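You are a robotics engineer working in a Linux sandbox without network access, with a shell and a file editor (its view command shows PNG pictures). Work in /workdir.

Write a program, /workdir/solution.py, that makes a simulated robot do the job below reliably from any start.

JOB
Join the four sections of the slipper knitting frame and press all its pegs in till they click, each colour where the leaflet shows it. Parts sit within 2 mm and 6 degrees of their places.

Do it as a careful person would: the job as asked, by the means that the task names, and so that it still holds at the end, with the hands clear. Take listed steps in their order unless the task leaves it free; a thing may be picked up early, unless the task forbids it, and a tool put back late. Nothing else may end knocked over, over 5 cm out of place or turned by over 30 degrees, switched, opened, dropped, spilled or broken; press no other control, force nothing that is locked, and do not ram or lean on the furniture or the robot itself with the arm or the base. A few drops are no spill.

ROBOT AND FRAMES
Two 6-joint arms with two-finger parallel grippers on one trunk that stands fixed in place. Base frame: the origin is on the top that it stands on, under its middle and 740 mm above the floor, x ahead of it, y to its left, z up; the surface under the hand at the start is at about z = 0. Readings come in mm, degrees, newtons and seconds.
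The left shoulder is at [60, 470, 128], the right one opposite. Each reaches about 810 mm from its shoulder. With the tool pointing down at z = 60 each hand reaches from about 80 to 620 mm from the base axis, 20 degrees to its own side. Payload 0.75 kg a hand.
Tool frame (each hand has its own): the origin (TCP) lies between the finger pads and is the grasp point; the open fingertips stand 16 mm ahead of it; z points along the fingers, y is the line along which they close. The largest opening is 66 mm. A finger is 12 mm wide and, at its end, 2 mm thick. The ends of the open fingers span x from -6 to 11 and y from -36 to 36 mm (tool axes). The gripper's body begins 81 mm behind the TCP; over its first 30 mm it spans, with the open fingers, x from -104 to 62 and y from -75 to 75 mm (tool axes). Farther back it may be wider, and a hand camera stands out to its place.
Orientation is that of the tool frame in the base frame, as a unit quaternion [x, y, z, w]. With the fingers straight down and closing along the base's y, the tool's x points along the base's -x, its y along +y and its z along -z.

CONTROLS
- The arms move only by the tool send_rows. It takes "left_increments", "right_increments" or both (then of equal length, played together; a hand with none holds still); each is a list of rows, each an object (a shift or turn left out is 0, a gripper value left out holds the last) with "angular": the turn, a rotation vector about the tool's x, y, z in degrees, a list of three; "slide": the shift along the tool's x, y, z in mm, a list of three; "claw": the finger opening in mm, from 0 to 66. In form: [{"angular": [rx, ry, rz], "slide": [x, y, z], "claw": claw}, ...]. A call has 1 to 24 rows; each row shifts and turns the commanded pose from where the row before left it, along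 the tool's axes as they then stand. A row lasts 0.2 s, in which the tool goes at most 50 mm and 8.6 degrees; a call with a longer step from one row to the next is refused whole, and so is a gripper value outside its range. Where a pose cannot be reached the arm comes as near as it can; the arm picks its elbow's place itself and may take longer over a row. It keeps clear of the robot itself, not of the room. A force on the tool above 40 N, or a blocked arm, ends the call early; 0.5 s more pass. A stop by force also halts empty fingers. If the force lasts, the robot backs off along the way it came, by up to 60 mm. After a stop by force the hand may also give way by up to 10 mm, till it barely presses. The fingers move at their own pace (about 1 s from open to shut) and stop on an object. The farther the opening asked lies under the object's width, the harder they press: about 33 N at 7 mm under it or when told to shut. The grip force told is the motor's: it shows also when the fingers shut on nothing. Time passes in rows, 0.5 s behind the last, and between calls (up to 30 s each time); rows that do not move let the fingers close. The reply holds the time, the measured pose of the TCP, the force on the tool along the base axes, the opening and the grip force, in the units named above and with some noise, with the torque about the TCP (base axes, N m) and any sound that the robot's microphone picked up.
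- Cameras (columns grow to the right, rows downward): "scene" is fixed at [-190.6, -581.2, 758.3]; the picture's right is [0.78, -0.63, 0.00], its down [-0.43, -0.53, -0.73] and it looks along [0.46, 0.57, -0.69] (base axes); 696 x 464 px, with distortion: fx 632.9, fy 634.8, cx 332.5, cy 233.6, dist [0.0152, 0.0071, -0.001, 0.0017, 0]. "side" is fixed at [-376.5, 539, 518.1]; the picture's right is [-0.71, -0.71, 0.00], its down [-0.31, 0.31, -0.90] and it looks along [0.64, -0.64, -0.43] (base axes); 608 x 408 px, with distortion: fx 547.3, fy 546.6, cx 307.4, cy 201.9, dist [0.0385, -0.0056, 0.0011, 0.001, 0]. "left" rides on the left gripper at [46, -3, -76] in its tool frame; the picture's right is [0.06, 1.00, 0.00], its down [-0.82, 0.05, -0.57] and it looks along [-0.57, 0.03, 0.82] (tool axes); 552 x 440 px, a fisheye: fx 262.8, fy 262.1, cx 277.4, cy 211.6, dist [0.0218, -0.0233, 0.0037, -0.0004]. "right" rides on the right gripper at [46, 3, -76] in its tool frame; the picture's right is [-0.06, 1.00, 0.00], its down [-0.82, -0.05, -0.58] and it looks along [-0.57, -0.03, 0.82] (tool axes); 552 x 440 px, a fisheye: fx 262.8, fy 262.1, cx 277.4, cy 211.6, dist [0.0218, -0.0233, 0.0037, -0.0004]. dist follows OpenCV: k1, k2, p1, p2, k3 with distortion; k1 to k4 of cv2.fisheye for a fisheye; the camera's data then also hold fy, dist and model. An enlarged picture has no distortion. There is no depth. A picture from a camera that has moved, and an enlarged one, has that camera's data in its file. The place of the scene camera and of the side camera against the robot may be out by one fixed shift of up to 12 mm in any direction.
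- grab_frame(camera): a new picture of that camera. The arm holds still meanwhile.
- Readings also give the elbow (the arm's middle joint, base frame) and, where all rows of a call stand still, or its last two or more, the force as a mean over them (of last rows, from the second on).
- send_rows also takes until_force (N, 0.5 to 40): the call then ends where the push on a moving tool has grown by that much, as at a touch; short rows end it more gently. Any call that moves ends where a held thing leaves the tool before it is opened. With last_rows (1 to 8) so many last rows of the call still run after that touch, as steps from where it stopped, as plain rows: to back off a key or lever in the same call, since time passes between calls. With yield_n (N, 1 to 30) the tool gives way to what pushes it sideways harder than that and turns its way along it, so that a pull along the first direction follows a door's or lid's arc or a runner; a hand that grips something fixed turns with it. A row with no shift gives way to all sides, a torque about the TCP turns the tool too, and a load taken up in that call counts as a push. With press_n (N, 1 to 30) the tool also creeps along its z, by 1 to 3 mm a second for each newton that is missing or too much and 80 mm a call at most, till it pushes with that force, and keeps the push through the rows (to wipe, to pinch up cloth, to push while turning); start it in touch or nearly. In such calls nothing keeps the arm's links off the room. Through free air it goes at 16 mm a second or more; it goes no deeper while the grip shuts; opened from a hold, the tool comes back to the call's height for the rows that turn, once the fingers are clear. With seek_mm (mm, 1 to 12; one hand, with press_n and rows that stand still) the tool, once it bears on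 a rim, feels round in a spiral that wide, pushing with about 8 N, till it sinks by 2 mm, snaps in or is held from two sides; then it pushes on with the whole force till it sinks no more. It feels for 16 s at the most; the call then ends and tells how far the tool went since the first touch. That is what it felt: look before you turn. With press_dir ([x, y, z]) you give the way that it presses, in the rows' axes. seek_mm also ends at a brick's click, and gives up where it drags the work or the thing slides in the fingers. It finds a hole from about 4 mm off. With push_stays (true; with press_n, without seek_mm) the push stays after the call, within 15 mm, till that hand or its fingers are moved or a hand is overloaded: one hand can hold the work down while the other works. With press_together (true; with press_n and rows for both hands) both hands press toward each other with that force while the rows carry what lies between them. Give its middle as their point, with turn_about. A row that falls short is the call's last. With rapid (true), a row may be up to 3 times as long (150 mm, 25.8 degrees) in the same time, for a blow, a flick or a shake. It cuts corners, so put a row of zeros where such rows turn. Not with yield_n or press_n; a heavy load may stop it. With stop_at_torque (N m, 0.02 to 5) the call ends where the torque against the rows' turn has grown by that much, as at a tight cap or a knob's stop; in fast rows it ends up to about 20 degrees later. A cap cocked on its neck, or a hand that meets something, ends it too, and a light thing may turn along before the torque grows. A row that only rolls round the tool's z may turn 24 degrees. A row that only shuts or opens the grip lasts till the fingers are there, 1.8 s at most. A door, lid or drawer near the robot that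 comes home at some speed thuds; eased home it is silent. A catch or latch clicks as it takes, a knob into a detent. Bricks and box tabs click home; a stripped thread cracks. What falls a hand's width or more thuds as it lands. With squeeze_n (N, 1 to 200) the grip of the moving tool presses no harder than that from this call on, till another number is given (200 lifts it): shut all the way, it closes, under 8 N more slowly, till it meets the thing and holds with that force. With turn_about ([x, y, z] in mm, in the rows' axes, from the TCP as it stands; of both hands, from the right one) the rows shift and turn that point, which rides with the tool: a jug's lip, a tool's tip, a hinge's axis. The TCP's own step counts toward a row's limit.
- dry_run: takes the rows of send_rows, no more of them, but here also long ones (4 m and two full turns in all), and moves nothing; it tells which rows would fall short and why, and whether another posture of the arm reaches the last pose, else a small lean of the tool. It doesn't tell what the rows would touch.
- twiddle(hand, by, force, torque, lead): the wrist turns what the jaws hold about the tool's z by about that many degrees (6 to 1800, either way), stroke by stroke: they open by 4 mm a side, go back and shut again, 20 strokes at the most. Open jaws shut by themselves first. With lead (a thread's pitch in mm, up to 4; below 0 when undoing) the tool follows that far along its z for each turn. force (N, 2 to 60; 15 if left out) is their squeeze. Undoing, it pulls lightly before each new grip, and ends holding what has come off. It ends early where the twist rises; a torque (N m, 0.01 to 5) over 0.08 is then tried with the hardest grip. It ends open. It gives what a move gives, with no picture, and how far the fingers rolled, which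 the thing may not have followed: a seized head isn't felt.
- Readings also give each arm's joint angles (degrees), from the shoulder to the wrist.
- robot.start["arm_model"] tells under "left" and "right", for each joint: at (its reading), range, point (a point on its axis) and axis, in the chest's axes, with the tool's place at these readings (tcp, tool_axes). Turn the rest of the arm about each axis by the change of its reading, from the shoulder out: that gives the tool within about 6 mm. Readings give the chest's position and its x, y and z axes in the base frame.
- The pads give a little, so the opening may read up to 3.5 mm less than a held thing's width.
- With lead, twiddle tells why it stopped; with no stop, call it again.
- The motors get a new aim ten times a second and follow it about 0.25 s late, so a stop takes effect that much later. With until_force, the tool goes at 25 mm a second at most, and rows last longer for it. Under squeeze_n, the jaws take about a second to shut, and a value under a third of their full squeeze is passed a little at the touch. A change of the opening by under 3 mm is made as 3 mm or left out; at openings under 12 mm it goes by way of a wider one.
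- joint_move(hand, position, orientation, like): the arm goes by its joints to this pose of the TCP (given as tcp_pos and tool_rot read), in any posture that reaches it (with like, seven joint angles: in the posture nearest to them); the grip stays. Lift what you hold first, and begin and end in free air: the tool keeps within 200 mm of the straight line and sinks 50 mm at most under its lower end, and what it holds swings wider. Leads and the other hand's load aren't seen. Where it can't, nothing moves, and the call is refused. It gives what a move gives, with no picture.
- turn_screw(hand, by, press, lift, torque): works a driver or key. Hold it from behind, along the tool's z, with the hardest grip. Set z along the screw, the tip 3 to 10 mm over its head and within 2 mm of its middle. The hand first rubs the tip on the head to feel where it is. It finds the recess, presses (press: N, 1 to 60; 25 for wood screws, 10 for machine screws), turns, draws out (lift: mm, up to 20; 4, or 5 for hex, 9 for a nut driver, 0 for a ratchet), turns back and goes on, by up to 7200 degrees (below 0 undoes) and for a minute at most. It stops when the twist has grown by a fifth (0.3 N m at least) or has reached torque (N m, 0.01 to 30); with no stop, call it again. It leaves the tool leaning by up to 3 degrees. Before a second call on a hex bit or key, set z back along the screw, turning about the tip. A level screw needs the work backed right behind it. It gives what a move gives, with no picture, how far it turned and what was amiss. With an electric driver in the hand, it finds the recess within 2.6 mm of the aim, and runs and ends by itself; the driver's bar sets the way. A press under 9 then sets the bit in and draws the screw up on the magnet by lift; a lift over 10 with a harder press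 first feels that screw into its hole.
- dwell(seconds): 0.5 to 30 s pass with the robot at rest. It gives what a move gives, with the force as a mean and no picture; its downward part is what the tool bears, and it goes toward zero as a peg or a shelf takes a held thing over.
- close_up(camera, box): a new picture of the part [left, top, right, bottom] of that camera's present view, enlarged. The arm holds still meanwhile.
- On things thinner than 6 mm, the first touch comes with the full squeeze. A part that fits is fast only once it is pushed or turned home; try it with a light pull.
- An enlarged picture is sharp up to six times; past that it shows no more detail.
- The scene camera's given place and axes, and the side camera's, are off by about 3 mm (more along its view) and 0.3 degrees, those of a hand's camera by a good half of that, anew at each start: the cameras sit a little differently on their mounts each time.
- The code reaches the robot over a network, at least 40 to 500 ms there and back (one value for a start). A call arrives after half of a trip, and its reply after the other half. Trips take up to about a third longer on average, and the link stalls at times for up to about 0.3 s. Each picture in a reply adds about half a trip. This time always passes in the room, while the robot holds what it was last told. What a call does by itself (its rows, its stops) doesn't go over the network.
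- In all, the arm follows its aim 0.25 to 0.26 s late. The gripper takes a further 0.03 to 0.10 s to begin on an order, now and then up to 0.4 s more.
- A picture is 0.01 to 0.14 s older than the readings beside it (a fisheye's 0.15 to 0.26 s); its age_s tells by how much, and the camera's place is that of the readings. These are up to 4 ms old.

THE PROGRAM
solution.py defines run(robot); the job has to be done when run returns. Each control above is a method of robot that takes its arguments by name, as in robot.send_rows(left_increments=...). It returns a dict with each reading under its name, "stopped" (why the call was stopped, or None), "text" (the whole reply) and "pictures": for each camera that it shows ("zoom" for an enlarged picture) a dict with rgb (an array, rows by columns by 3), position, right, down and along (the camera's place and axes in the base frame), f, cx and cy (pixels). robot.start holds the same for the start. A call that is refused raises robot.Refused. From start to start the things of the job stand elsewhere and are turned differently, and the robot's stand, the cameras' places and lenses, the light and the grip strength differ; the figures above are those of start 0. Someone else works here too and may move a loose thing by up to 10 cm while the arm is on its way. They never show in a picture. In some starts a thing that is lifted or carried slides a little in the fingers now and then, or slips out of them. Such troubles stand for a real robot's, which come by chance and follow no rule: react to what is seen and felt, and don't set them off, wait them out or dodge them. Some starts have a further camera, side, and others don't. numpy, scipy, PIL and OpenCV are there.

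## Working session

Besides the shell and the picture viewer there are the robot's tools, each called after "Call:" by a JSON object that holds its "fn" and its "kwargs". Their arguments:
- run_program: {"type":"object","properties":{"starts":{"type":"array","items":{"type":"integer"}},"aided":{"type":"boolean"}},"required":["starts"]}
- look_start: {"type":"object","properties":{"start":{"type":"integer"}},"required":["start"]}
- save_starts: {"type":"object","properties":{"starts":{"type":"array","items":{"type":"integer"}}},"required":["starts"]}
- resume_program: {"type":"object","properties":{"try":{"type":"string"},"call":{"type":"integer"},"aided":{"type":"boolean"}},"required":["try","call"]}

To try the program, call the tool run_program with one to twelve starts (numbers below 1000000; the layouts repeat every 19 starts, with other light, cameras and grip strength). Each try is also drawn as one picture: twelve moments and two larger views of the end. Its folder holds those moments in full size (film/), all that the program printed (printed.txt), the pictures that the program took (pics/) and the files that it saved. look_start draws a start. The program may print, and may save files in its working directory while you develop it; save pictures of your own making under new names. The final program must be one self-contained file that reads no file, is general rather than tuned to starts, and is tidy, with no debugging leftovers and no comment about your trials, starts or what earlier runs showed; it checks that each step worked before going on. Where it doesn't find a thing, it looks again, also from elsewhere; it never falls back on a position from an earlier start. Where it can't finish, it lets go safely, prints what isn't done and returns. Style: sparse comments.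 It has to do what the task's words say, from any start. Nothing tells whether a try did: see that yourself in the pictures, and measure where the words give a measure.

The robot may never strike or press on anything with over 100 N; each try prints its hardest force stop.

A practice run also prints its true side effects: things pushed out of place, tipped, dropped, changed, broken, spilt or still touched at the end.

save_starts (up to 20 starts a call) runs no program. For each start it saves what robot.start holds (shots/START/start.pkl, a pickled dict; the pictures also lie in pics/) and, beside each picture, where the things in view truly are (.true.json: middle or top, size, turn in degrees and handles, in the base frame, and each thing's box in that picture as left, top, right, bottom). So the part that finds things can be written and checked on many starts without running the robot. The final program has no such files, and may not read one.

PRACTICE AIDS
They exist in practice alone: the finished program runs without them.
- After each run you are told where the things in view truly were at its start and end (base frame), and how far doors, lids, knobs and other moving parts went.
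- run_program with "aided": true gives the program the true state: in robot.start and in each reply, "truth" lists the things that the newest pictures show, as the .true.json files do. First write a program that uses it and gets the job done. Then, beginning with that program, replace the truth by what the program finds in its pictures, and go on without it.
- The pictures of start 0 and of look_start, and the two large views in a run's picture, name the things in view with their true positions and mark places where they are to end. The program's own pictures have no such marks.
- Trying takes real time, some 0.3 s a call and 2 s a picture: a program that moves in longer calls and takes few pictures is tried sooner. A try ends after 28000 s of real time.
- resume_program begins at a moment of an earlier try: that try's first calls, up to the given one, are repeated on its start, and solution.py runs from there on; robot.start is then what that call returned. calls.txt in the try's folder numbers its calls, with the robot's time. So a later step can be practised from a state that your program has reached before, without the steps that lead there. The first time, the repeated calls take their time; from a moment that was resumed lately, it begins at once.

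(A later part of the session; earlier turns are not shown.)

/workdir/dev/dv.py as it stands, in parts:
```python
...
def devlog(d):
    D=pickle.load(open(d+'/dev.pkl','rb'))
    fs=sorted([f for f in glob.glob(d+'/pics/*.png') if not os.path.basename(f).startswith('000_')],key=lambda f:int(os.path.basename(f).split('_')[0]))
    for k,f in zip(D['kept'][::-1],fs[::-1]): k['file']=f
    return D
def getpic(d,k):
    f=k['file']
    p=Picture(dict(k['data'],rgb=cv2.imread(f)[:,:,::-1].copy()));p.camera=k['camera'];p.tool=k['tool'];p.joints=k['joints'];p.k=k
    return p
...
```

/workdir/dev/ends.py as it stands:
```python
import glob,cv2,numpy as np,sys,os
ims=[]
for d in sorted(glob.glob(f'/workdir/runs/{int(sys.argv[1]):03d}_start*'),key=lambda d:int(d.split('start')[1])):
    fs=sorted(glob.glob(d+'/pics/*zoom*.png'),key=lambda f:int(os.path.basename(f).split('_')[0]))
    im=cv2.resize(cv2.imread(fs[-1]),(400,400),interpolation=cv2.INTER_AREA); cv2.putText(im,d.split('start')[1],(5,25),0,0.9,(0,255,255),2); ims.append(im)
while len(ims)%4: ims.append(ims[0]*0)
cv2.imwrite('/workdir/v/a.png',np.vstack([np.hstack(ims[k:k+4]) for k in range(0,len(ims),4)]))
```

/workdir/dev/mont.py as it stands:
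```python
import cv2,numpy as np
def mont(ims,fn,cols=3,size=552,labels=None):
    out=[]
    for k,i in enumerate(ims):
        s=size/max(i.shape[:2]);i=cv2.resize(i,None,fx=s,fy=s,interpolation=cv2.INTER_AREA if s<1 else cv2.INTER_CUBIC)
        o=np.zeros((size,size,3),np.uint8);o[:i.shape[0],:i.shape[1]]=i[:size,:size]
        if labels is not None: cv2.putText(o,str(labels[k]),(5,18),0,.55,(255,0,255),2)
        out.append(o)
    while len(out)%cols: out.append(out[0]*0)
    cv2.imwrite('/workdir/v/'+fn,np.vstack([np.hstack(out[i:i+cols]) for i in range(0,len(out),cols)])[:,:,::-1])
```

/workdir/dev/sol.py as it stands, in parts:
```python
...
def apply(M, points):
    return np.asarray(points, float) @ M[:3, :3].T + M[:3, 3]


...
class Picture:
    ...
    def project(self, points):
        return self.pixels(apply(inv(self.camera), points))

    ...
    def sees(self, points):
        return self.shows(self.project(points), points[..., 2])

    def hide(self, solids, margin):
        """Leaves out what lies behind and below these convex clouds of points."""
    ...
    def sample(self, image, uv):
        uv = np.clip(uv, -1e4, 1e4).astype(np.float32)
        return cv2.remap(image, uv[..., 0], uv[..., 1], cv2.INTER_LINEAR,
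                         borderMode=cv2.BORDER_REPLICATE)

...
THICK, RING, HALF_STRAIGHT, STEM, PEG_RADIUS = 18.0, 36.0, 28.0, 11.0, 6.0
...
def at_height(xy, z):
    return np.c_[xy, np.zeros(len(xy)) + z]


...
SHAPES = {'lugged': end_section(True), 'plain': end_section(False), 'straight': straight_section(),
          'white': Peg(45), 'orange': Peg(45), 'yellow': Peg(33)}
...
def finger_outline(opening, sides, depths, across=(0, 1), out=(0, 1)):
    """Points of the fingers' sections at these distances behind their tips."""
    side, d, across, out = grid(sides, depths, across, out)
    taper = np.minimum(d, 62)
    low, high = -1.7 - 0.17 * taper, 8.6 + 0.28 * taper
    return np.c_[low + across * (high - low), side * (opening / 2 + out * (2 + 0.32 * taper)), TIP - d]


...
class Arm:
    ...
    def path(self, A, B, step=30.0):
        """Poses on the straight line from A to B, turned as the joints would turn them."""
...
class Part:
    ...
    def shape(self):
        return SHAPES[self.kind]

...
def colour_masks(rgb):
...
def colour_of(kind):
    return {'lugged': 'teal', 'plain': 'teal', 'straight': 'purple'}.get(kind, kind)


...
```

Call:
{"fn": "run_program", "kwargs": {"starts": [50,51,52,53,54,55,56,41]}}

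```text
start 50: the program ran to its end; ended at 1911 s after 955 calls; force stops 0; side effects: none; picture: runs/022_start50/film.png
truly, at the start (base frame, mm): lugged frame end middle [159.0, 208.0, 17.0], turned -30.0 degrees; plain frame end middle [388.0, 246.0, 17.0], turned -172.0 degrees; straight frame section middle [156.0, -138.0, 16.0], turned -116.0 degrees; straight frame section middle [293.0, -160.0, 17.0], turned -108.0 degrees; orange frame peg middle [385.0, 51.0, 14.0], turned 74.0 degrees; white frame peg middle [376.0, -95.0, 14.0], turned 102.0 degrees; white frame peg middle [225.0, -129.0, 14.0], turned 97.0 degrees; orange frame peg middle [402.0, -348.0, 6.0], turned 137.0 degrees; white frame peg middle [404.0, -98.0, 11.0], turned 42.0 degrees; white frame peg middle [410.0, 97.0, 9.0], turned 33.0 degrees; orange frame peg middle [212.0, -180.0, 14.0], turned -166.0 degrees; white frame peg middle [148.0, 68.0, 6.0], turned -164.0 degrees; white frame peg middle [423.0, 173.0, 6.0], turned -15.0 degrees; orange frame peg middle [445.0, -241.0, 6.0], turned -97.0 degrees; white frame peg middle [253.0, -211.0, 14.0], turned 117.0 degrees; white frame peg middle [446.0, -190.0, 6.0], turned 171.0 degrees
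truly, at the end (base frame, mm): lugged frame end middle [227.0, 249.0, 17.0], turned 90.0 degrees; plain frame end middle [227.0, 140.0, 17.0], turned -90.0 degrees; straight frame section middle [191.0, 189.0, 17.0], turned 90.0 degrees; straight frame section middle [263.0, 189.0, 17.0], turned 90.0 degrees; orange frame peg middle [260.0, 231.0, 38.0], turned 53.0 degrees; white frame peg middle [213.0, 251.0, 38.0], turned 72.0 degrees; white frame peg middle [263.0, 202.0, 38.0], turned 26.0 degrees; orange frame peg middle [260.0, 146.0, 38.0], turned 113.0 degrees; white frame peg middle [213.0, 127.0, 38.0], turned -107.0 degrees; white frame peg middle [241.0, 251.0, 38.0], turned 129.0 degrees; orange frame peg middle [194.0, 231.0, 38.0], turned 176.0 degrees; white frame peg middle [191.0, 202.0, 38.0], turned 61.0 degrees; white frame peg middle [241.0, 127.0, 38.0], turned 13.0 degrees; orange frame peg middle [194.0, 147.0, 38.0], turned -129.0 degrees; white frame peg middle [263.0, 176.0, 38.0], turned 8.0 degrees; white frame peg middle [191.0, 176.0, 38.0], turned -100.0 degrees
Setback: the straight part was not where it had been
The frame is joined and all its pegs are home.

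start 51: the program ran to its end; ended at 1619 s after 920 calls; force stops 0; side effects: none; picture: runs/022_start51/film.png
truly, at the start (base frame, mm): lugged frame end middle [199.0, 268.0, 17.0], turned -25.0 degrees; plain frame end middle [252.0, 97.0, 17.0], turned 145.0 degrees; straight frame section middle [201.0, -34.0, 17.0], turned -73.0 degrees; straight frame section middle [269.0, -96.0, 17.0], turned 170.0 degrees; orange frame peg middle [294.0, 346.0, 6.0], turned 89.0 degrees; white frame peg middle [354.0, 8.0, 14.0], turned -177.0 degrees; white frame peg middle [281.0, 289.0, 14.0], turned -141.0 degrees; orange frame peg middle [291.0, -193.0, 14.0], turned 131.0 degrees; white frame peg middle [384.0, -16.0, 14.0], turned -158.0 degrees; white frame peg middle [421.0, 50.0, 6.0], turned -18.0 degrees; orange frame peg middle [170.0, 107.0, 14.0], turned 174.0 degrees; white frame peg middle [405.0, 108.0, 11.0], turned -73.0 degrees; white frame peg middle [329.0, -29.0, 14.0], turned -122.0 degrees; orange frame peg middle [408.0, -279.0, 12.0], turned -21.0 degrees; white frame peg middle [150.0, -175.0, 9.0], turned 46.0 degrees; white frame peg middle [363.0, -225.0, 14.0], turned -180.0 degrees
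truly, at the end (base frame, mm): lugged frame end middle [250.0, 244.0, 17.0], turned 91.0 degrees; plain frame end middle [252.0, 134.0, 17.0], turned -89.0 degrees; straight frame section middle [215.0, 183.0, 17.0], turned -89.0 degrees; straight frame section middle [287.0, 184.0, 17.0], turned -89.0 degrees; orange frame peg middle [217.0, 225.0, 38.0], turned -5.0 degrees; white frame peg middle [287.0, 197.0, 38.0], turned 17.0 degrees; white frame peg middle [264.0, 245.0, 38.0], turned 85.0 degrees; orange frame peg middle [285.0, 141.0, 38.0], turned -129.0 degrees; white frame peg middle [287.0, 171.0, 38.0], turned 9.0 degrees; white frame peg middle [238.0, 121.0, 38.0], turned 134.0 degrees; orange frame peg middle [284.0, 226.0, 38.0], turned 24.0 degrees; white frame peg middle [215.0, 170.0, 38.0], turned -5.0 degrees; white frame peg middle [237.0, 245.0, 38.0], turned 72.0 degrees; orange frame peg middle [218.0, 140.0, 38.0], turned 114.0 degrees; white frame peg middle [215.0, 196.0, 38.0], turned 60.0 degrees; white frame peg middle [266.0, 121.0, 38.0], turned -106.0 degrees
The frame is joined and all its pegs are home.

start 52: the program ran to its end; ended at 1980 s after 927 calls; force stops 0; side effects: none; picture: runs/022_start52/film.png
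truly, at the start (base frame, mm): lugged frame end middle [232.0, -52.0, 17.0], turned 88.0 degrees; plain frame end middle [186.0, 239.0, 17.0], turned 88.0 degrees; straight frame section middle [188.0, -274.0, 17.0], turned 145.0 degrees; straight frame section middle [422.0, -48.0, 13.0], turned -42.0 degrees; orange frame peg middle [142.0, 82.0, 6.0], turned 163.0 degrees; white frame peg middle [313.0, -160.0, 14.0], turned 166.0 degrees; white frame peg middle [312.0, 69.0, 14.0], turned 158.0 degrees; orange frame peg middle [353.0, -309.0, 14.0], turned -171.0 degrees; white frame peg middle [304.0, 216.0, 14.0], turned 92.0 degrees; white frame peg middle [341.0, 332.0, 6.0], turned -86.0 degrees; orange frame peg middle [211.0, 105.0, 14.0], turned 165.0 degrees; white frame peg middle [371.0, 195.0, 14.0], turned 151.0 degrees; white frame peg middle [381.0, -130.0, 14.0], turned -155.0 degrees; orange frame peg middle [434.0, -175.0, 6.0], turned -73.0 degrees; white frame peg middle [318.0, -70.0, 14.0], turned -173.0 degrees; white frame peg middle [400.0, -215.0, 13.0], turned 17.0 degrees
truly, at the end (base frame, mm): lugged frame end middle [228.0, 256.0, 17.0], turned 95.0 degrees; plain frame end middle [237.0, 147.0, 17.0], turned -85.0 degrees; straight frame section middle [197.0, 193.0, 17.0], turned -85.0 degrees; straight frame section middle [269.0, 198.0, 17.0], turned -85.0 degrees; orange frame peg middle [196.0, 235.0, 38.0], turned 47.0 degrees; white frame peg middle [268.0, 211.0, 38.0], turned 29.0 degrees; white frame peg middle [214.0, 256.0, 38.0], turned 98.0 degrees; orange frame peg middle [270.0, 156.0, 38.0], turned 9.0 degrees; white frame peg middle [242.0, 258.0, 38.0], turned 59.0 degrees; white frame peg middle [225.0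, 133.0, 38.0], turned -132.0 degrees; orange frame peg middle [263.0, 241.0, 38.0], turned 58.0 degrees; white frame peg middle [198.0, 180.0, 38.0], turned -150.0 degrees; white frame peg middle [270.0, 185.0, 38.0], turned -29.0 degrees; orange frame peg middle [204.0, 151.0, 38.0], turned 179.0 degrees; white frame peg middle [252.0, 135.0, 38.0], turned -126.0 degrees; white frame peg middle [196.0, 206.0, 38.0], turned 170.0 degrees
Setback: the white part has shifted
The frame is joined and all its pegs are home.

start 53: the program ran to its end; ended at 1512 s after 888 calls; force stops 0; side effects: none; picture: runs/022_start53/film.png
truly, at the start (base frame, mm): lugged frame end middle [287.0, 109.0, 17.0], turned -13.0 degrees; plain frame end middle [306.0, -44.0, 17.0], turned -173.0 degrees; straight frame section middle [245.0, -2.0, 17.0], turned -81.0 degrees; straight frame section middle [309.0, -177.0, 17.0], turned -168.0 degrees; orange frame peg middle [428.0, 385.0, 11.0], turned 70.0 degrees; white frame peg middle [328.0, 331.0, 14.0], turned -94.0 degrees; white frame peg middle [412.0, 60.0, 14.0], turned 100.0 degrees; orange frame peg middle [449.0, -209.0, 14.0], turned -172.0 degrees; white frame peg middle [211.0, 139.0, 13.0], turned 92.0 degrees; white frame peg middle [254.0, 210.0, 14.0], turned 104.0 degrees; orange frame peg middle [357.0, 59.0, 14.0], turned 143.0 degrees; white frame peg middle [342.0, 249.0, 14.0], turned 134.0 degrees; white frame peg middle [458.0, 262.0, 9.0], turned -149.0 degrees; orange frame peg middle [467.0, -169.0, 9.0], turned -24.0 degrees; white frame peg middle [275.0, -217.0, 14.0], turned -152.0 degrees; white frame peg middle [415.0, -258.0, 14.0], turned -164.0 degrees
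truly, at the end (base frame, mm): lugged frame end middle [286.0, 268.0, 17.0], turned 94.0 degrees; plain frame end middle [293.0, 159.0, 17.0], turned -87.0 degrees; straight frame section middle [254.0, 205.0, 17.0], turned -86.0 degrees; straight frame section middle [326.0, 210.0, 17.0], turned -86.0 degrees; orange frame peg middle [326.0, 167.0, 38.0], turned -90.0 degrees; white frame peg middle [255.0, 192.0, 38.0], turned -140.0 degrees; white frame peg middle [325.0, 223.0, 38.0], turned 24.0 degrees; orange frame peg middle [254.0, 247.0, 38.0], turned -179.0 degrees; white frame peg middle [253.0, 218.0, 38.0], turned 169.0 degrees; white frame peg middle [272.0, 268.0, 38.0], turned 109.0 degrees; orange frame peg middle [320.0, 252.0, 38.0], turned 27.0 degrees; white frame peg middle [299.0, 270.0, 38.0], turned 93.0 degrees; white frame peg middle [327.0, 197.0, 38.0], turned 100.0 degrees; orange frame peg middle [259.0, 164.0, 37.0], turned 147.0 degrees; white frame peg middle [307.0, 147.0, 38.0], turned -101.0 degrees; white frame peg middle [280.0, 145.0, 38.0], turned -102.0 degrees
Setback: the fingers came down on something
Setback: the peg did not click
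The frame is joined and all its pegs are home.

start 54: the program ran to its end; ended at 1825 s after 1029 calls; force stops 0; side effects: none; picture: runs/022_start54/film.png
truly, at the start (base frame, mm): lugged frame end middle [148.0, -267.0, 15.0], turned 138.0 degrees; plain frame end middle [184.0, 221.0, 17.0], turned -125.0 degrees; straight frame section middle [186.0, 55.0, 17.0], turned 18.0 degrees; straight frame section middle [258.0, -318.0, 17.0], turned 93.0 degrees; orange frame peg middle [295.0, 233.0, 14.0], turned -164.0 degrees; white frame peg middle [390.0, -33.0, 14.0], turned 111.0 degrees; white frame peg middle [380.0, -123.0, 14.0], turned 95.0 degrees; orange frame peg middle [293.0, -173.0, 14.0], turned 109.0 degrees; white frame peg middle [344.0, 343.0, 6.0], turned -71.0 degrees; white frame peg middle [335.0, -31.0, 14.0], turned 149.0 degrees; orange frame peg middle [389.0, 110.0, 14.0], turned -99.0 degrees; white frame peg middle [167.0, 115.0, 13.0], turned 79.0 degrees; white frame peg middle [302.0, 158.0, 14.0], turned -130.0 degrees; orange frame peg middle [391.0, -397.0, 6.0], turned 174.0 degrees; white frame peg middle [243.0, -233.0, 14.0], turned 164.0 degrees; white frame peg middle [435.0, -193.0, 6.0], turned -66.0 degrees
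truly, at the end (base frame, mm): lugged frame end middle [259.0, 252.0, 17.0], turned 88.0 degrees; plain frame end middle [254.0, 143.0, 17.0], turned -92.0 degrees; straight frame section middle [220.0, 192.0, 17.0], turned -92.0 degrees; straight frame section middle [292.0, 190.0, 17.0], turned -92.0 degrees; orange frame peg middle [291.0, 232.0, 39.0], turned 24.0 degrees; white frame peg middle [293.0, 203.0, 38.0], turned -110.0 degrees; white frame peg middle [267.0, 129.0, 38.0], turned -104.0 degrees; orange frame peg middle [225.0, 235.0, 38.0], turned -174.0 degrees; white frame peg middle [292.0, 177.0, 38.0], turned 82.0 degrees; white frame peg middle [220.0, 179.0, 38.0], turned -130.0 degrees; orange frame peg middle [288.0, 148.0, 38.0], turned -125.0 degrees; white frame peg middle [245.0, 253.0, 38.0], turned 112.0 degrees; white frame peg middle [272.0, 252.0, 38.0], turned 88.0 degrees; orange frame peg middle [221.0, 150.0, 38.0], turned 177.0 degrees; white frame peg middle [221.0, 205.0, 38.0], turned -176.0 degrees; white frame peg middle [240.0, 130.0, 38.0], turned -138.0 degrees
Setback: the peg did not click
The frame is joined and all its pegs are home.

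start 55: the program ran to its end; ended at 1760 s after 943 calls; force stops 0; side effects: none; picture: runs/022_start55/film.png
truly, at the start (base frame, mm): lugged frame end middle [151.0, -47.0, 16.0], turned 119.0 degrees; plain frame end middle [158.0, 209.0, 17.0], turned 147.0 degrees; straight frame section middle [279.0, -52.0, 17.0], turned -15.0 degrees; straight frame section middle [289.0, -109.0, 17.0], turned 177.0 degrees; orange frame peg middle [197.0, 99.0, 14.0], turned -93.0 degrees; white frame peg middle [365.0, 139.0, 14.0], turned 14.0 degrees; white frame peg middle [352.0, 32.0, 14.0], turned -89.0 degrees; orange frame peg middle [317.0, -262.0, 14.0], turned -150.0 degrees; white frame peg middle [260.0, 183.0, 14.0], turned -111.0 degrees; white frame peg middle [339.0, 328.0, 14.0], turned 177.0 degrees; orange frame peg middle [389.0, -44.0, 13.0], turned 116.0 degrees; white frame peg middle [236.0, 244.0, 14.0], turned 129.0 degrees; white frame peg middle [263.0, 85.0, 14.0], turned 108.0 degrees; orange frame peg middle [400.0, -321.0, 6.0], turned -49.0 degrees; white frame peg middle [406.0, 173.0, 11.0], turned -27.0 degrees; white frame peg middle [315.0, -320.0, 6.0], turned -94.0 degrees
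truly, at the end (base frame, mm): lugged frame end middle [233.0, 271.0, 17.0], turned 89.0 degrees; plain frame end middle [231.0, 162.0, 17.0], turned -92.0 degrees; straight frame section middle [196.0, 211.0, 17.0], turned 89.0 degrees; straight frame section middle [268.0, 209.0, 17.0], turned -91.0 degrees; orange frame peg middle [266.0, 252.0, 38.0], turned 34.0 degrees; white frame peg middle [217.0, 149.0, 38.0], turned -95.0 degrees; white frame peg middle [196.0, 198.0, 38.0], turned -127.0 degrees; orange frame peg middle [198.0, 170.0, 38.0], turned -130.0 degrees; white frame peg middle [268.0, 196.0, 38.0], turned 15.0 degrees; white frame peg middle [269.0, 222.0, 38.0], turned 26.0 degrees; orange frame peg middle [200.0, 253.0, 38.0], turned 166.0 degrees; white frame peg middle [220.0, 272.0, 38.0], turned -174.0 degrees; white frame peg middle [247.0, 272.0, 38.0], turned 87.0 degrees; orange frame peg middle [264.0, 168.0, 38.0], turned -77.0 degrees; white frame peg middle [197.0, 224.0, 38.0], turned -146.0 degrees; white frame peg middle [244.0, 149.0, 38.0], turned -40.0 degrees
Setback: the white part sits badly in the fingers
Setback: the straight section is not in its seat
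Setback: the straight section is not in its seat
Setback: the straight section is not in its seat
Setback: the straight section is not in its seat
Setback: the straight section is not in its seat
Setback: the straight section is not in its seat
Setback: the straight section is not in its seat
Setback: the straight section is not in its seat
Setback: the straight section is not in its seat
The frame is joined and all its pegs are home.

start 56: the program ran to its end; ended at 1751 s after 900 calls; force stops 0; side effects: none; picture: runs/022_start56/film.png
truly, at the start (base frame, mm): lugged frame end middle [162.0, 76.0, 17.0], turned -109.0 degrees; plain frame end middle [206.0, -83.0, 17.0], turned -32.0 degrees; straight frame section middle [316.0, 71.0, 17.0], turned -165.0 degrees; straight frame section middle [403.0, -38.0, 16.0], turned -149.0 degrees; orange frame peg middle [388.0, 57.0, 14.0], turned 157.0 degrees; white frame peg middle [283.0, 321.0, 14.0], turned 123.0 degrees; white frame peg middle [200.0, 306.0, 14.0], turned 148.0 degrees; orange frame peg middle [408.0, -118.0, 9.0], turned -5.0 degrees; white frame peg middle [380.0, 379.0, 13.0], turned 130.0 degrees; white frame peg middle [269.0, 164.0, 14.0], turned 148.0 degrees; orange frame peg middle [308.0, -91.0, 14.0], turned 145.0 degrees; white frame peg middle [132.0, 321.0, 6.0], turned 163.0 degrees; white frame peg middle [374.0, 12.0, 14.0], turned -120.0 degrees; orange frame peg middle [365.0, -122.0, 14.0], turned 168.0 degrees; white frame peg middle [231.0, -174.0, 14.0], turned 149.0 degrees; white frame peg middle [467.0, -215.0, 6.0], turned 64.0 degrees
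truly, at the end (base frame, mm): lugged frame end middle [266.0, 250.0, 17.0], turned 90.0 degrees; plain frame end middle [265.0, 142.0, 17.0], turned -90.0 degrees; straight frame section middle [230.0, 190.0, 17.0], turned 90.0 degrees; straight frame section middle [302.0, 190.0, 17.0], turned 90.0 degrees; orange frame peg middle [232.0, 231.0, 38.0], turned 146.0 degrees; white frame peg middle [230.0, 203.0, 38.0], turned -163.0 degrees; white frame peg middle [279.0, 251.0, 38.0], turned 95.0 degrees; orange frame peg middle [299.0, 147.0, 38.0], turned -139.0 degrees; white frame peg middle [279.0, 128.0, 38.0], turned -137.0 degrees; white frame peg middle [252.0, 251.0, 38.0], turned 114.0 degrees; orange frame peg middle [299.0, 231.0, 39.0], turned 59.0 degrees; white frame peg middle [302.0, 203.0, 38.0], turned -87.0 degrees; white frame peg middle [230.0, 177.0, 38.0], turned -130.0 degrees; orange frame peg middle [232.0, 148.0, 38.0], turned -129.0 degrees; white frame peg middle [302.0, 177.0, 38.0], turned -124.0 degrees; white frame peg middle [251.0, 128.0, 38.0], turned -78.0 degrees
Setback: the white part was not where it had been
Setback: the white part was not where it had been
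The frame is joined and all its pegs are home.

start 41: the program ran to its end; ended at 1922 s after 893 calls; force stops 0; side effects: none; picture: runs/022_start41/film.png
truly, at the start (base frame, mm): lugged frame end middle [204.0, 100.0, 16.0], turned -118.0 degrees; plain frame end middle [250.0, 257.0, 17.0], turned -1.0 degrees; straight frame section middle [238.0, -46.0, 17.0], turned -17.0 degrees; straight frame section middle [285.0, -181.0, 17.0], turned 90.0 degrees; orange frame peg middle [341.0, 96.0, 14.0], turned -106.0 degrees; white frame peg middle [195.0, -78.0, 6.0], turned -15.0 degrees; white frame peg middle [297.0, 289.0, 14.0], turned 109.0 degrees; orange frame peg middle [532.0, -174.0, 6.0], turned -71.0 degrees; white frame peg middle [435.0, 11.0, 14.0], turned 4.0 degrees; white frame peg middle [305.0, 65.0, 14.0], turned -121.0 degrees; orange frame peg middle [416.0, 56.0, 14.0], turned -102.0 degrees; white frame peg middle [410.0, 355.0, 14.0], turned 146.0 degrees; white frame peg middle [293.0, -258.0, 14.0], turned -102.0 degrees; orange frame peg middle [350.0, -158.0, 14.0], turned 90.0 degrees; white frame peg middle [461.0, 222.0, 9.0], turned -30.0 degrees; white frame peg middle [472.0, -260.0, 6.0], turned 103.0 degrees
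truly, at the end (base frame, mm): lugged frame end middle [279.0, 275.0, 17.0], turned 91.0 degrees; plain frame end middle [281.0, 166.0, 17.0], turned -89.0 degrees; straight frame section middle [244.0, 213.0, 17.0], turned 92.0 degrees; straight frame section middle [316.0, 215.0, 17.0], turned -88.0 degrees; orange frame peg middle [312.0, 257.0, 38.0], turned 18.0 degrees; white frame peg middle [244.0, 226.0, 38.0], turned 37.0 degrees; white frame peg middle [316.0, 228.0, 38.0], turned 27.0 degrees; orange frame peg middle [248.0, 171.0, 38.0], turned -159.0 degrees; white frame peg middle [295.0, 153.0, 38.0], turned -108.0 degrees; white frame peg middle [292.0, 276.0, 38.0], turned 60.0 degrees; orange frame peg middle [246.0, 256.0, 38.0], turned -176.0 degrees; white frame peg middle [316.0, 202.0, 38.0], turned -1.0 degrees; white frame peg middle [244.0, 200.0, 38.0], turned -122.0 degrees; orange frame peg middle [314.0, 172.0, 38.0], turned -94.0 degrees; white frame peg middle [265.0, 276.0, 38.0], turned 65.0 degrees; white frame peg middle [268.0, 152.0, 38.0], turned -97.0 degrees
The frame is joined and all its pegs are home.
```

```bash
cd /workdir && python dev/ends.py 22; ls runs/022_start55 runs/022_start55/pics | head -20; cat runs/022_start55/printed.txt; sed -n 1,3p runs/022_start55/calls.txt; cat runs/022_start55/pics/100_*.json | head -30
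```

```text
runs/022_start55:
calls.txt
film
film.png
pics
printed.txt
solution.py

runs/022_start55/pics:
000_left.json
000_left.png
000_right.json
000_right.png
000_scene.json
000_scene.png
000_side.json
000_side.png
004_left.json
004_left.png
007_left.json
Setback: the white part sits badly in the fingers
Setback: the straight section is not in its seat
Setback: the straight section is not in its seat
Setback: the straight section is not in its seat
Setback: the straight section is not in its seat
Setback: the straight section is not in its seat
Setback: the straight section is not in its seat
Setback: the straight section is not in its seat
Setback: the straight section is not in its seat
Setback: the straight section is not in its seat
The frame is joined and all its pegs are home.
1 5.2 s send_rows
2 8.0 s send_rows
3 8.2 s grab_framecat: 'runs/022_start55/pics/100_*.json': No such file or directory
```

View /workdir/v/a.png

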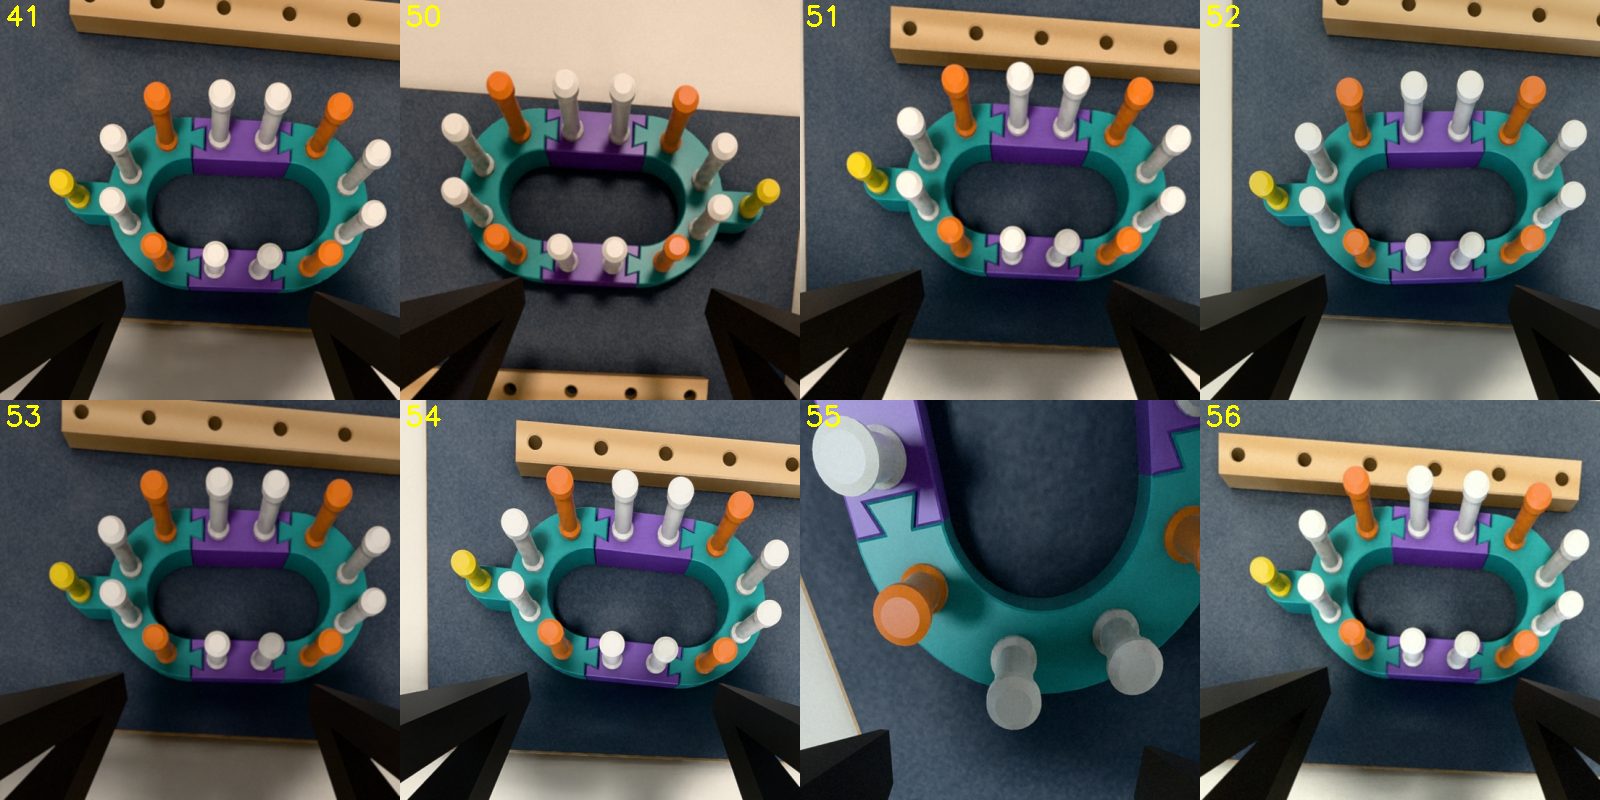

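```bash
cd /workdir && cat > dev/seq.py <<'E'
import glob,cv2,numpy as np,sys,os
run,st,lo,hi=map(int,sys.argv[1:5]); step=int(sys.argv[5]) if len(sys.argv)>5 else 1
d=f'/workdir/runs/{run:03d}_start{st}'
num=lambda f:int(os.path.basename(f).split('_')[0])
fs=[f for f in sorted(glob.glob(d+'/pics/*.png'),key=num) if lo<=num(f)<=hi][::step]
n=len(fs);cols=3 if n<=6 else 4 if n<=12 else 6 if n<=30 else 10 if n<=80 else 14;s={3:500,4:400,6:280,10:180,14:130}[cols];ims=[]
for f in fs:
    im=cv2.resize(cv2.imread(f),(s,s),interpolation=cv2.INTER_AREA); cv2.putText(im,str(num(f)),(3,16),0,0.55,(255,0,255),2); ims.append(im)
while len(ims)%cols: ims.append(ims[0]*0)
cv2.imwrite('/workdir/v/a.png',np.vstack([np.hstack(ims[k:k+cols]) for k in range(0,len(ims),cols)]))
E
python dev/seq.py 22 55 690 950
```

```text
(no output)
```

View /workdir/v/a.png

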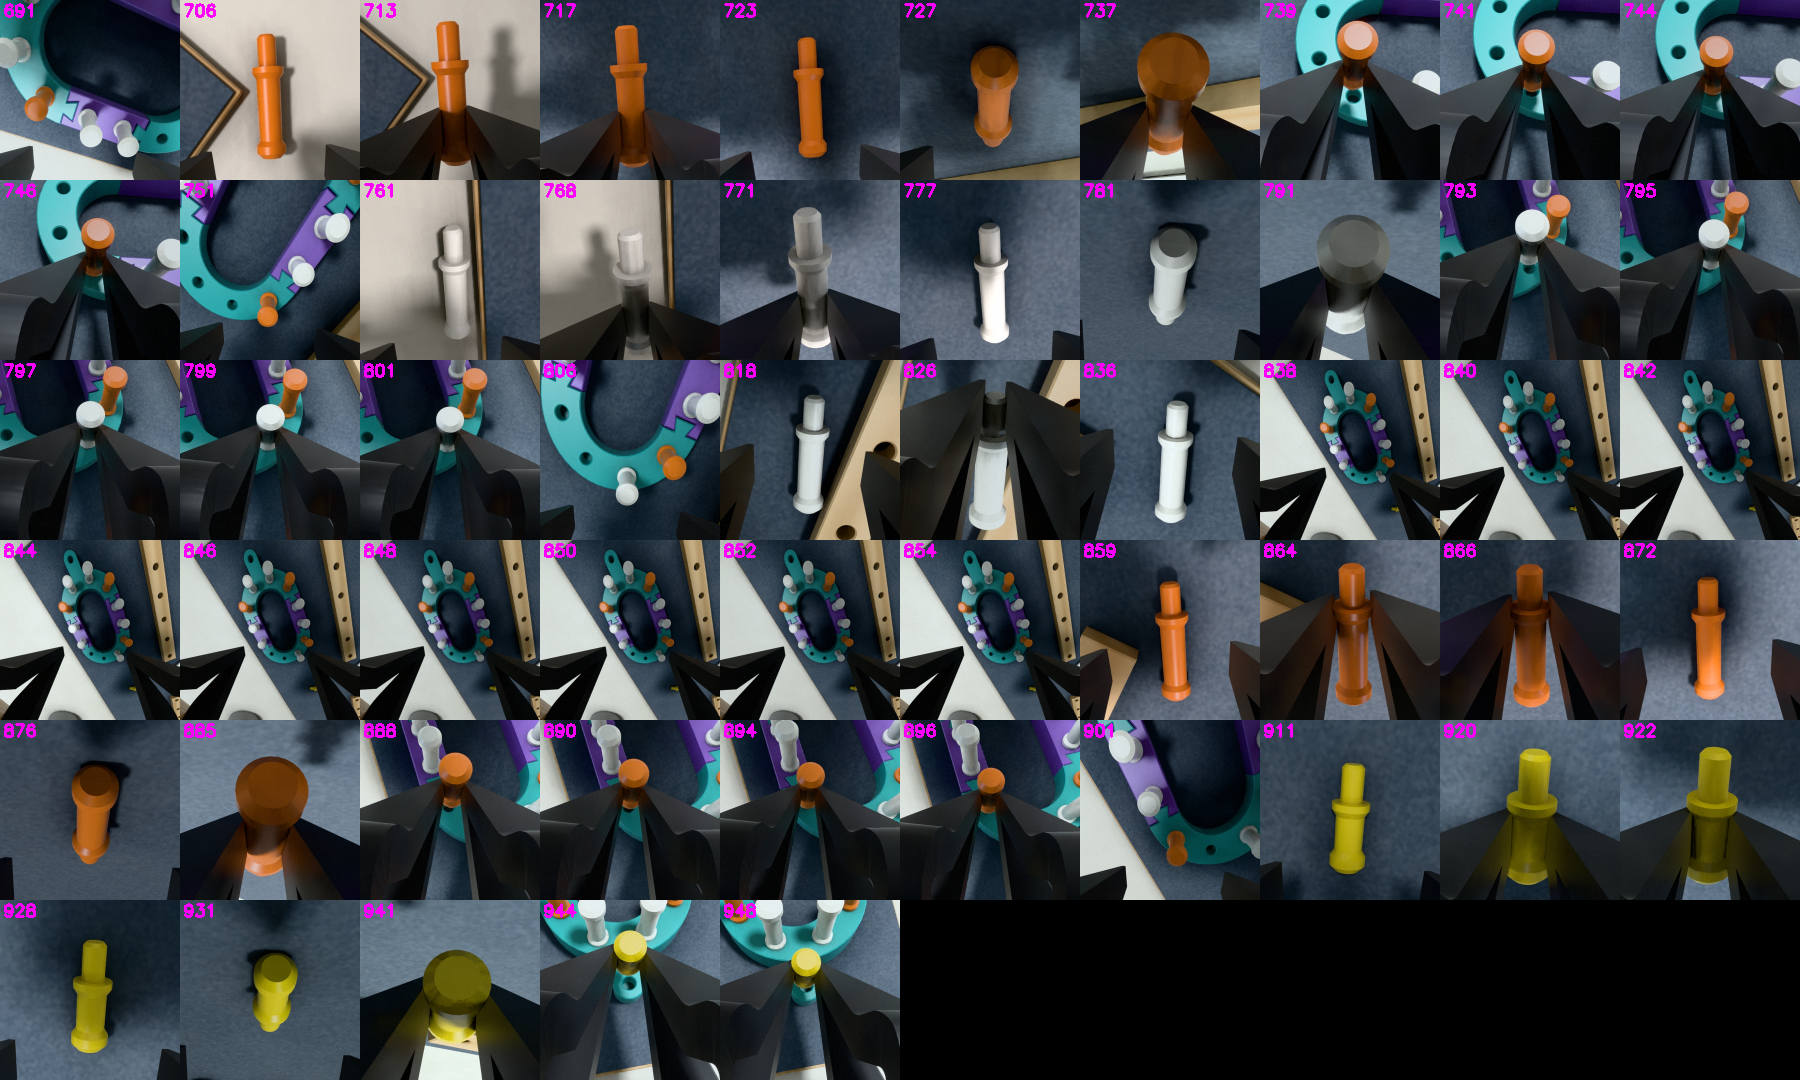

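```bash
cd /workdir && python - <<'E'
import cv2,numpy as np,sys
sys.path.insert(0,'dev')
from sol import colour_masks
im=cv2.imread('runs/022_start55/pics/838_zoom.png');print(im.shape)
sm=cv2.GaussianBlur(im[...,::-1].astype(np.float32),(0,0),.9)
m=colour_masks(sm);o=im.copy();o[m['purple']]=(255,0,255)
cv2.imwrite('v/a.png',np.hstack([im,o]))
h=im.shape[0]
for u,v in [(0.43,0.55),(0.41,0.5),(0.46,0.58),(0.62,0.4),(0.66,0.47)]: print(sm[int(v*h),int(u*h)])
E
```

```text
(552, 552, 3)
[146.14 131.58 196.91]
[224.66 235.89 238.47]
[184.95 193.02 191.57]
[50.51 27.51 87.4 ]
[ 91.32  96.63 105.73]
```

View /workdir/v/a.png

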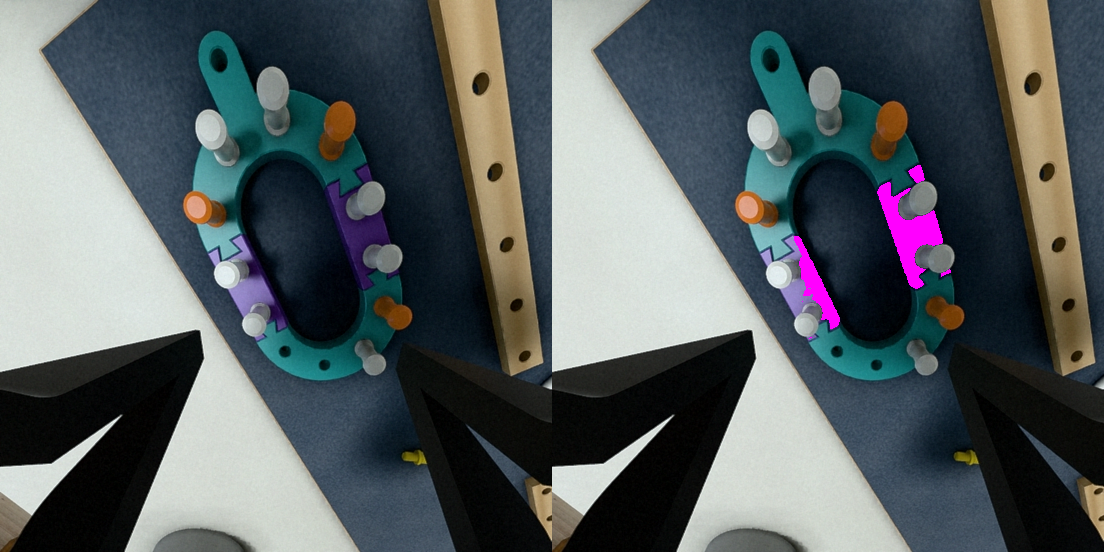

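```bash
cd /workdir/dev && cat > t45.py <<'E'
from dv import *
from multiprocessing import Pool
def one(d):
    D=devlog(d);out=[]
    for k in D['kept']:
        ms=[m for m in k['marks'] if m[2]>0.8 and m[0] in('straight','lugged','plain')]
        if not ms or 'file' not in k: continue
        p=getpic(d,k)
        p.hide([apply(p.tool, finger_outline(k['opening'], [side], (dd, dd + 10))) for side in (1, -1) for dd in range(0, 80, 10)], 1.3)
        if k['opening']<40 or k['call']>420: continue
        for kind,M,s in ms:
            sh=SHAPES[kind];P=apply(p.camera@M,at_height(sh.rim-2*sh.normals,THICK));uv=p.project(P)[p.sees(P)]
            if len(uv)>0.6*len(P): out.append((d,k['call'],kind,p.sample(p.smooth,uv[None])[0]))
    return out
if __name__=='__main__':
    ds=[d for d in sorted(glob.glob('../runs/0*_start*')) if os.path.exists(d+'/dev.pkl') and int(d[8:11])>=18 and int(d[8:11])!=21]
    R=sum(Pool(4).map(one,ds),[]);pickle.dump(R,open('/tmp/cols.pkl','wb'))
    for c in ('purple','teal'):
        S=[(colour_masks(px)[c].mean(),d[8:],call,np.median(px,0).round()) for d,call,kind,px in R if colour_of(kind)==c]
        S.sort(key=lambda s:s[0]);print(c,len(S),sum(s[0]<.6 for s in S))
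        for s in S[:14]: print('  ',round(s[0],2),*s[1:])
E
python t45.py
```

```text
purple 318 0
   0.89 018_start11 226 [118.  91. 154.]
   0.9 020_start29 232 [126.  94. 150.]
   0.93 018_start15 266 [ 74.  49. 104.]
   0.93 019_start18 251 [167. 130. 199.]
   0.93 019_start18 251 [142.  98. 179.]
   0.94 018_start3 274 [107.  72. 145.]
   0.94 018_start7 293 [125.  83. 160.]
   0.94 019_start13 252 [192. 160. 246.]
   0.94 019_start13 252 [154. 114. 214.]
   0.95 019_start13 244 [154. 112. 213.]
   0.95 018_start12 233 [140.  99. 184.]
   0.95 018_start14 281 [117.  75. 152.]
   0.95 019_start13 244 [184. 153. 237.]
   0.95 019_start17 280 [112.  72. 150.]
teal 332 0
   0.77 018_start15 411 [ 38. 101.  98.]
   0.78 019_start9 413 [45. 99. 90.]
   0.87 019_start9 356 [ 36. 123. 117.]
   0.88 018_start3 364 [ 31. 116. 112.]
   0.88 018_start11 268 [ 68. 125. 127.]
   0.88 019_start18 394 [ 68. 161. 152.]
   0.88 020_start21 383 [ 97. 160. 150.]
   0.88 018_start5 412 [22. 95. 94.]
   0.88 020_start20 359 [ 27. 102.  94.]
   0.89 020_start19 397 [ 43. 141. 139.]
   0.89 018_start14 346 [ 56. 134. 129.]
   0.89 018_start15 320 [ 53. 118. 110.]
   0.89 019_start13 311 [ 91. 196. 195.]
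   0.89 020_start21 347 [119. 205. 187.]
```

```bash
cd /workdir/dev && cat > t46.py <<'E'
from dv import *
from multiprocessing import Pool
def new(rgb):
    r, g, b = np.moveaxis(rgb.astype(np.float32) + 3, -1, 0)
    return {'teal': (g > np.minimum(1.2 * r + 4, r + 30)) & (g > 0.87 * b),
            'purple': (r > np.minimum(1.1 * g + 2, 0.93*g+19)) & (b > np.minimum(1.2 * g + 2, g + 32))}
def one(d):
    out=[]
    fs=sorted(glob.glob(d+'/pics/*zoom.png'),key=lambda f:int(os.path.basename(f).split('_')[0]))
    for f in fs[:18]+fs[18::6]:
        sm=cv2.GaussianBlur(cv2.imread(f)[...,::-1].astype(np.float32),(0,0),.9);a,b=colour_masks(sm),new(sm)
        out.append((f,*[(b[c]&~a[c]).mean() for c in('purple','teal')]))
    return out
if __name__=='__main__':
    ds=[d for d in sorted(glob.glob('../runs/0*_start*')) if int(d[8:11])>=18 and int(d[8:11])!=21]
    R=sum(Pool(4).map(one,ds),[]);ims=[];labs=[]
    for j,c in enumerate(('purple','teal')):
        R.sort(key=lambda r:-r[j+1]);seen=set();n=0
        for r in R:
            if r[0][:20] in seen: continue
            seen.add(r[0][:20]);n+=1
            im=cv2.imread(r[0])[...,::-1].copy();sm=cv2.GaussianBlur(im.astype(np.float32),(0,0),.9);im[new(sm)[c]&~colour_masks(sm)[c]]=(255,0,0)
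            ims.append(im);labs.append(f'{r[0][8:-9]} {r[j+1]:.3f}'.replace('/pics/',' '))
            if n==9: break
    mont(ims,'a.png',6,280,labs)
E
python t46.py
```

```text
(no output)
```

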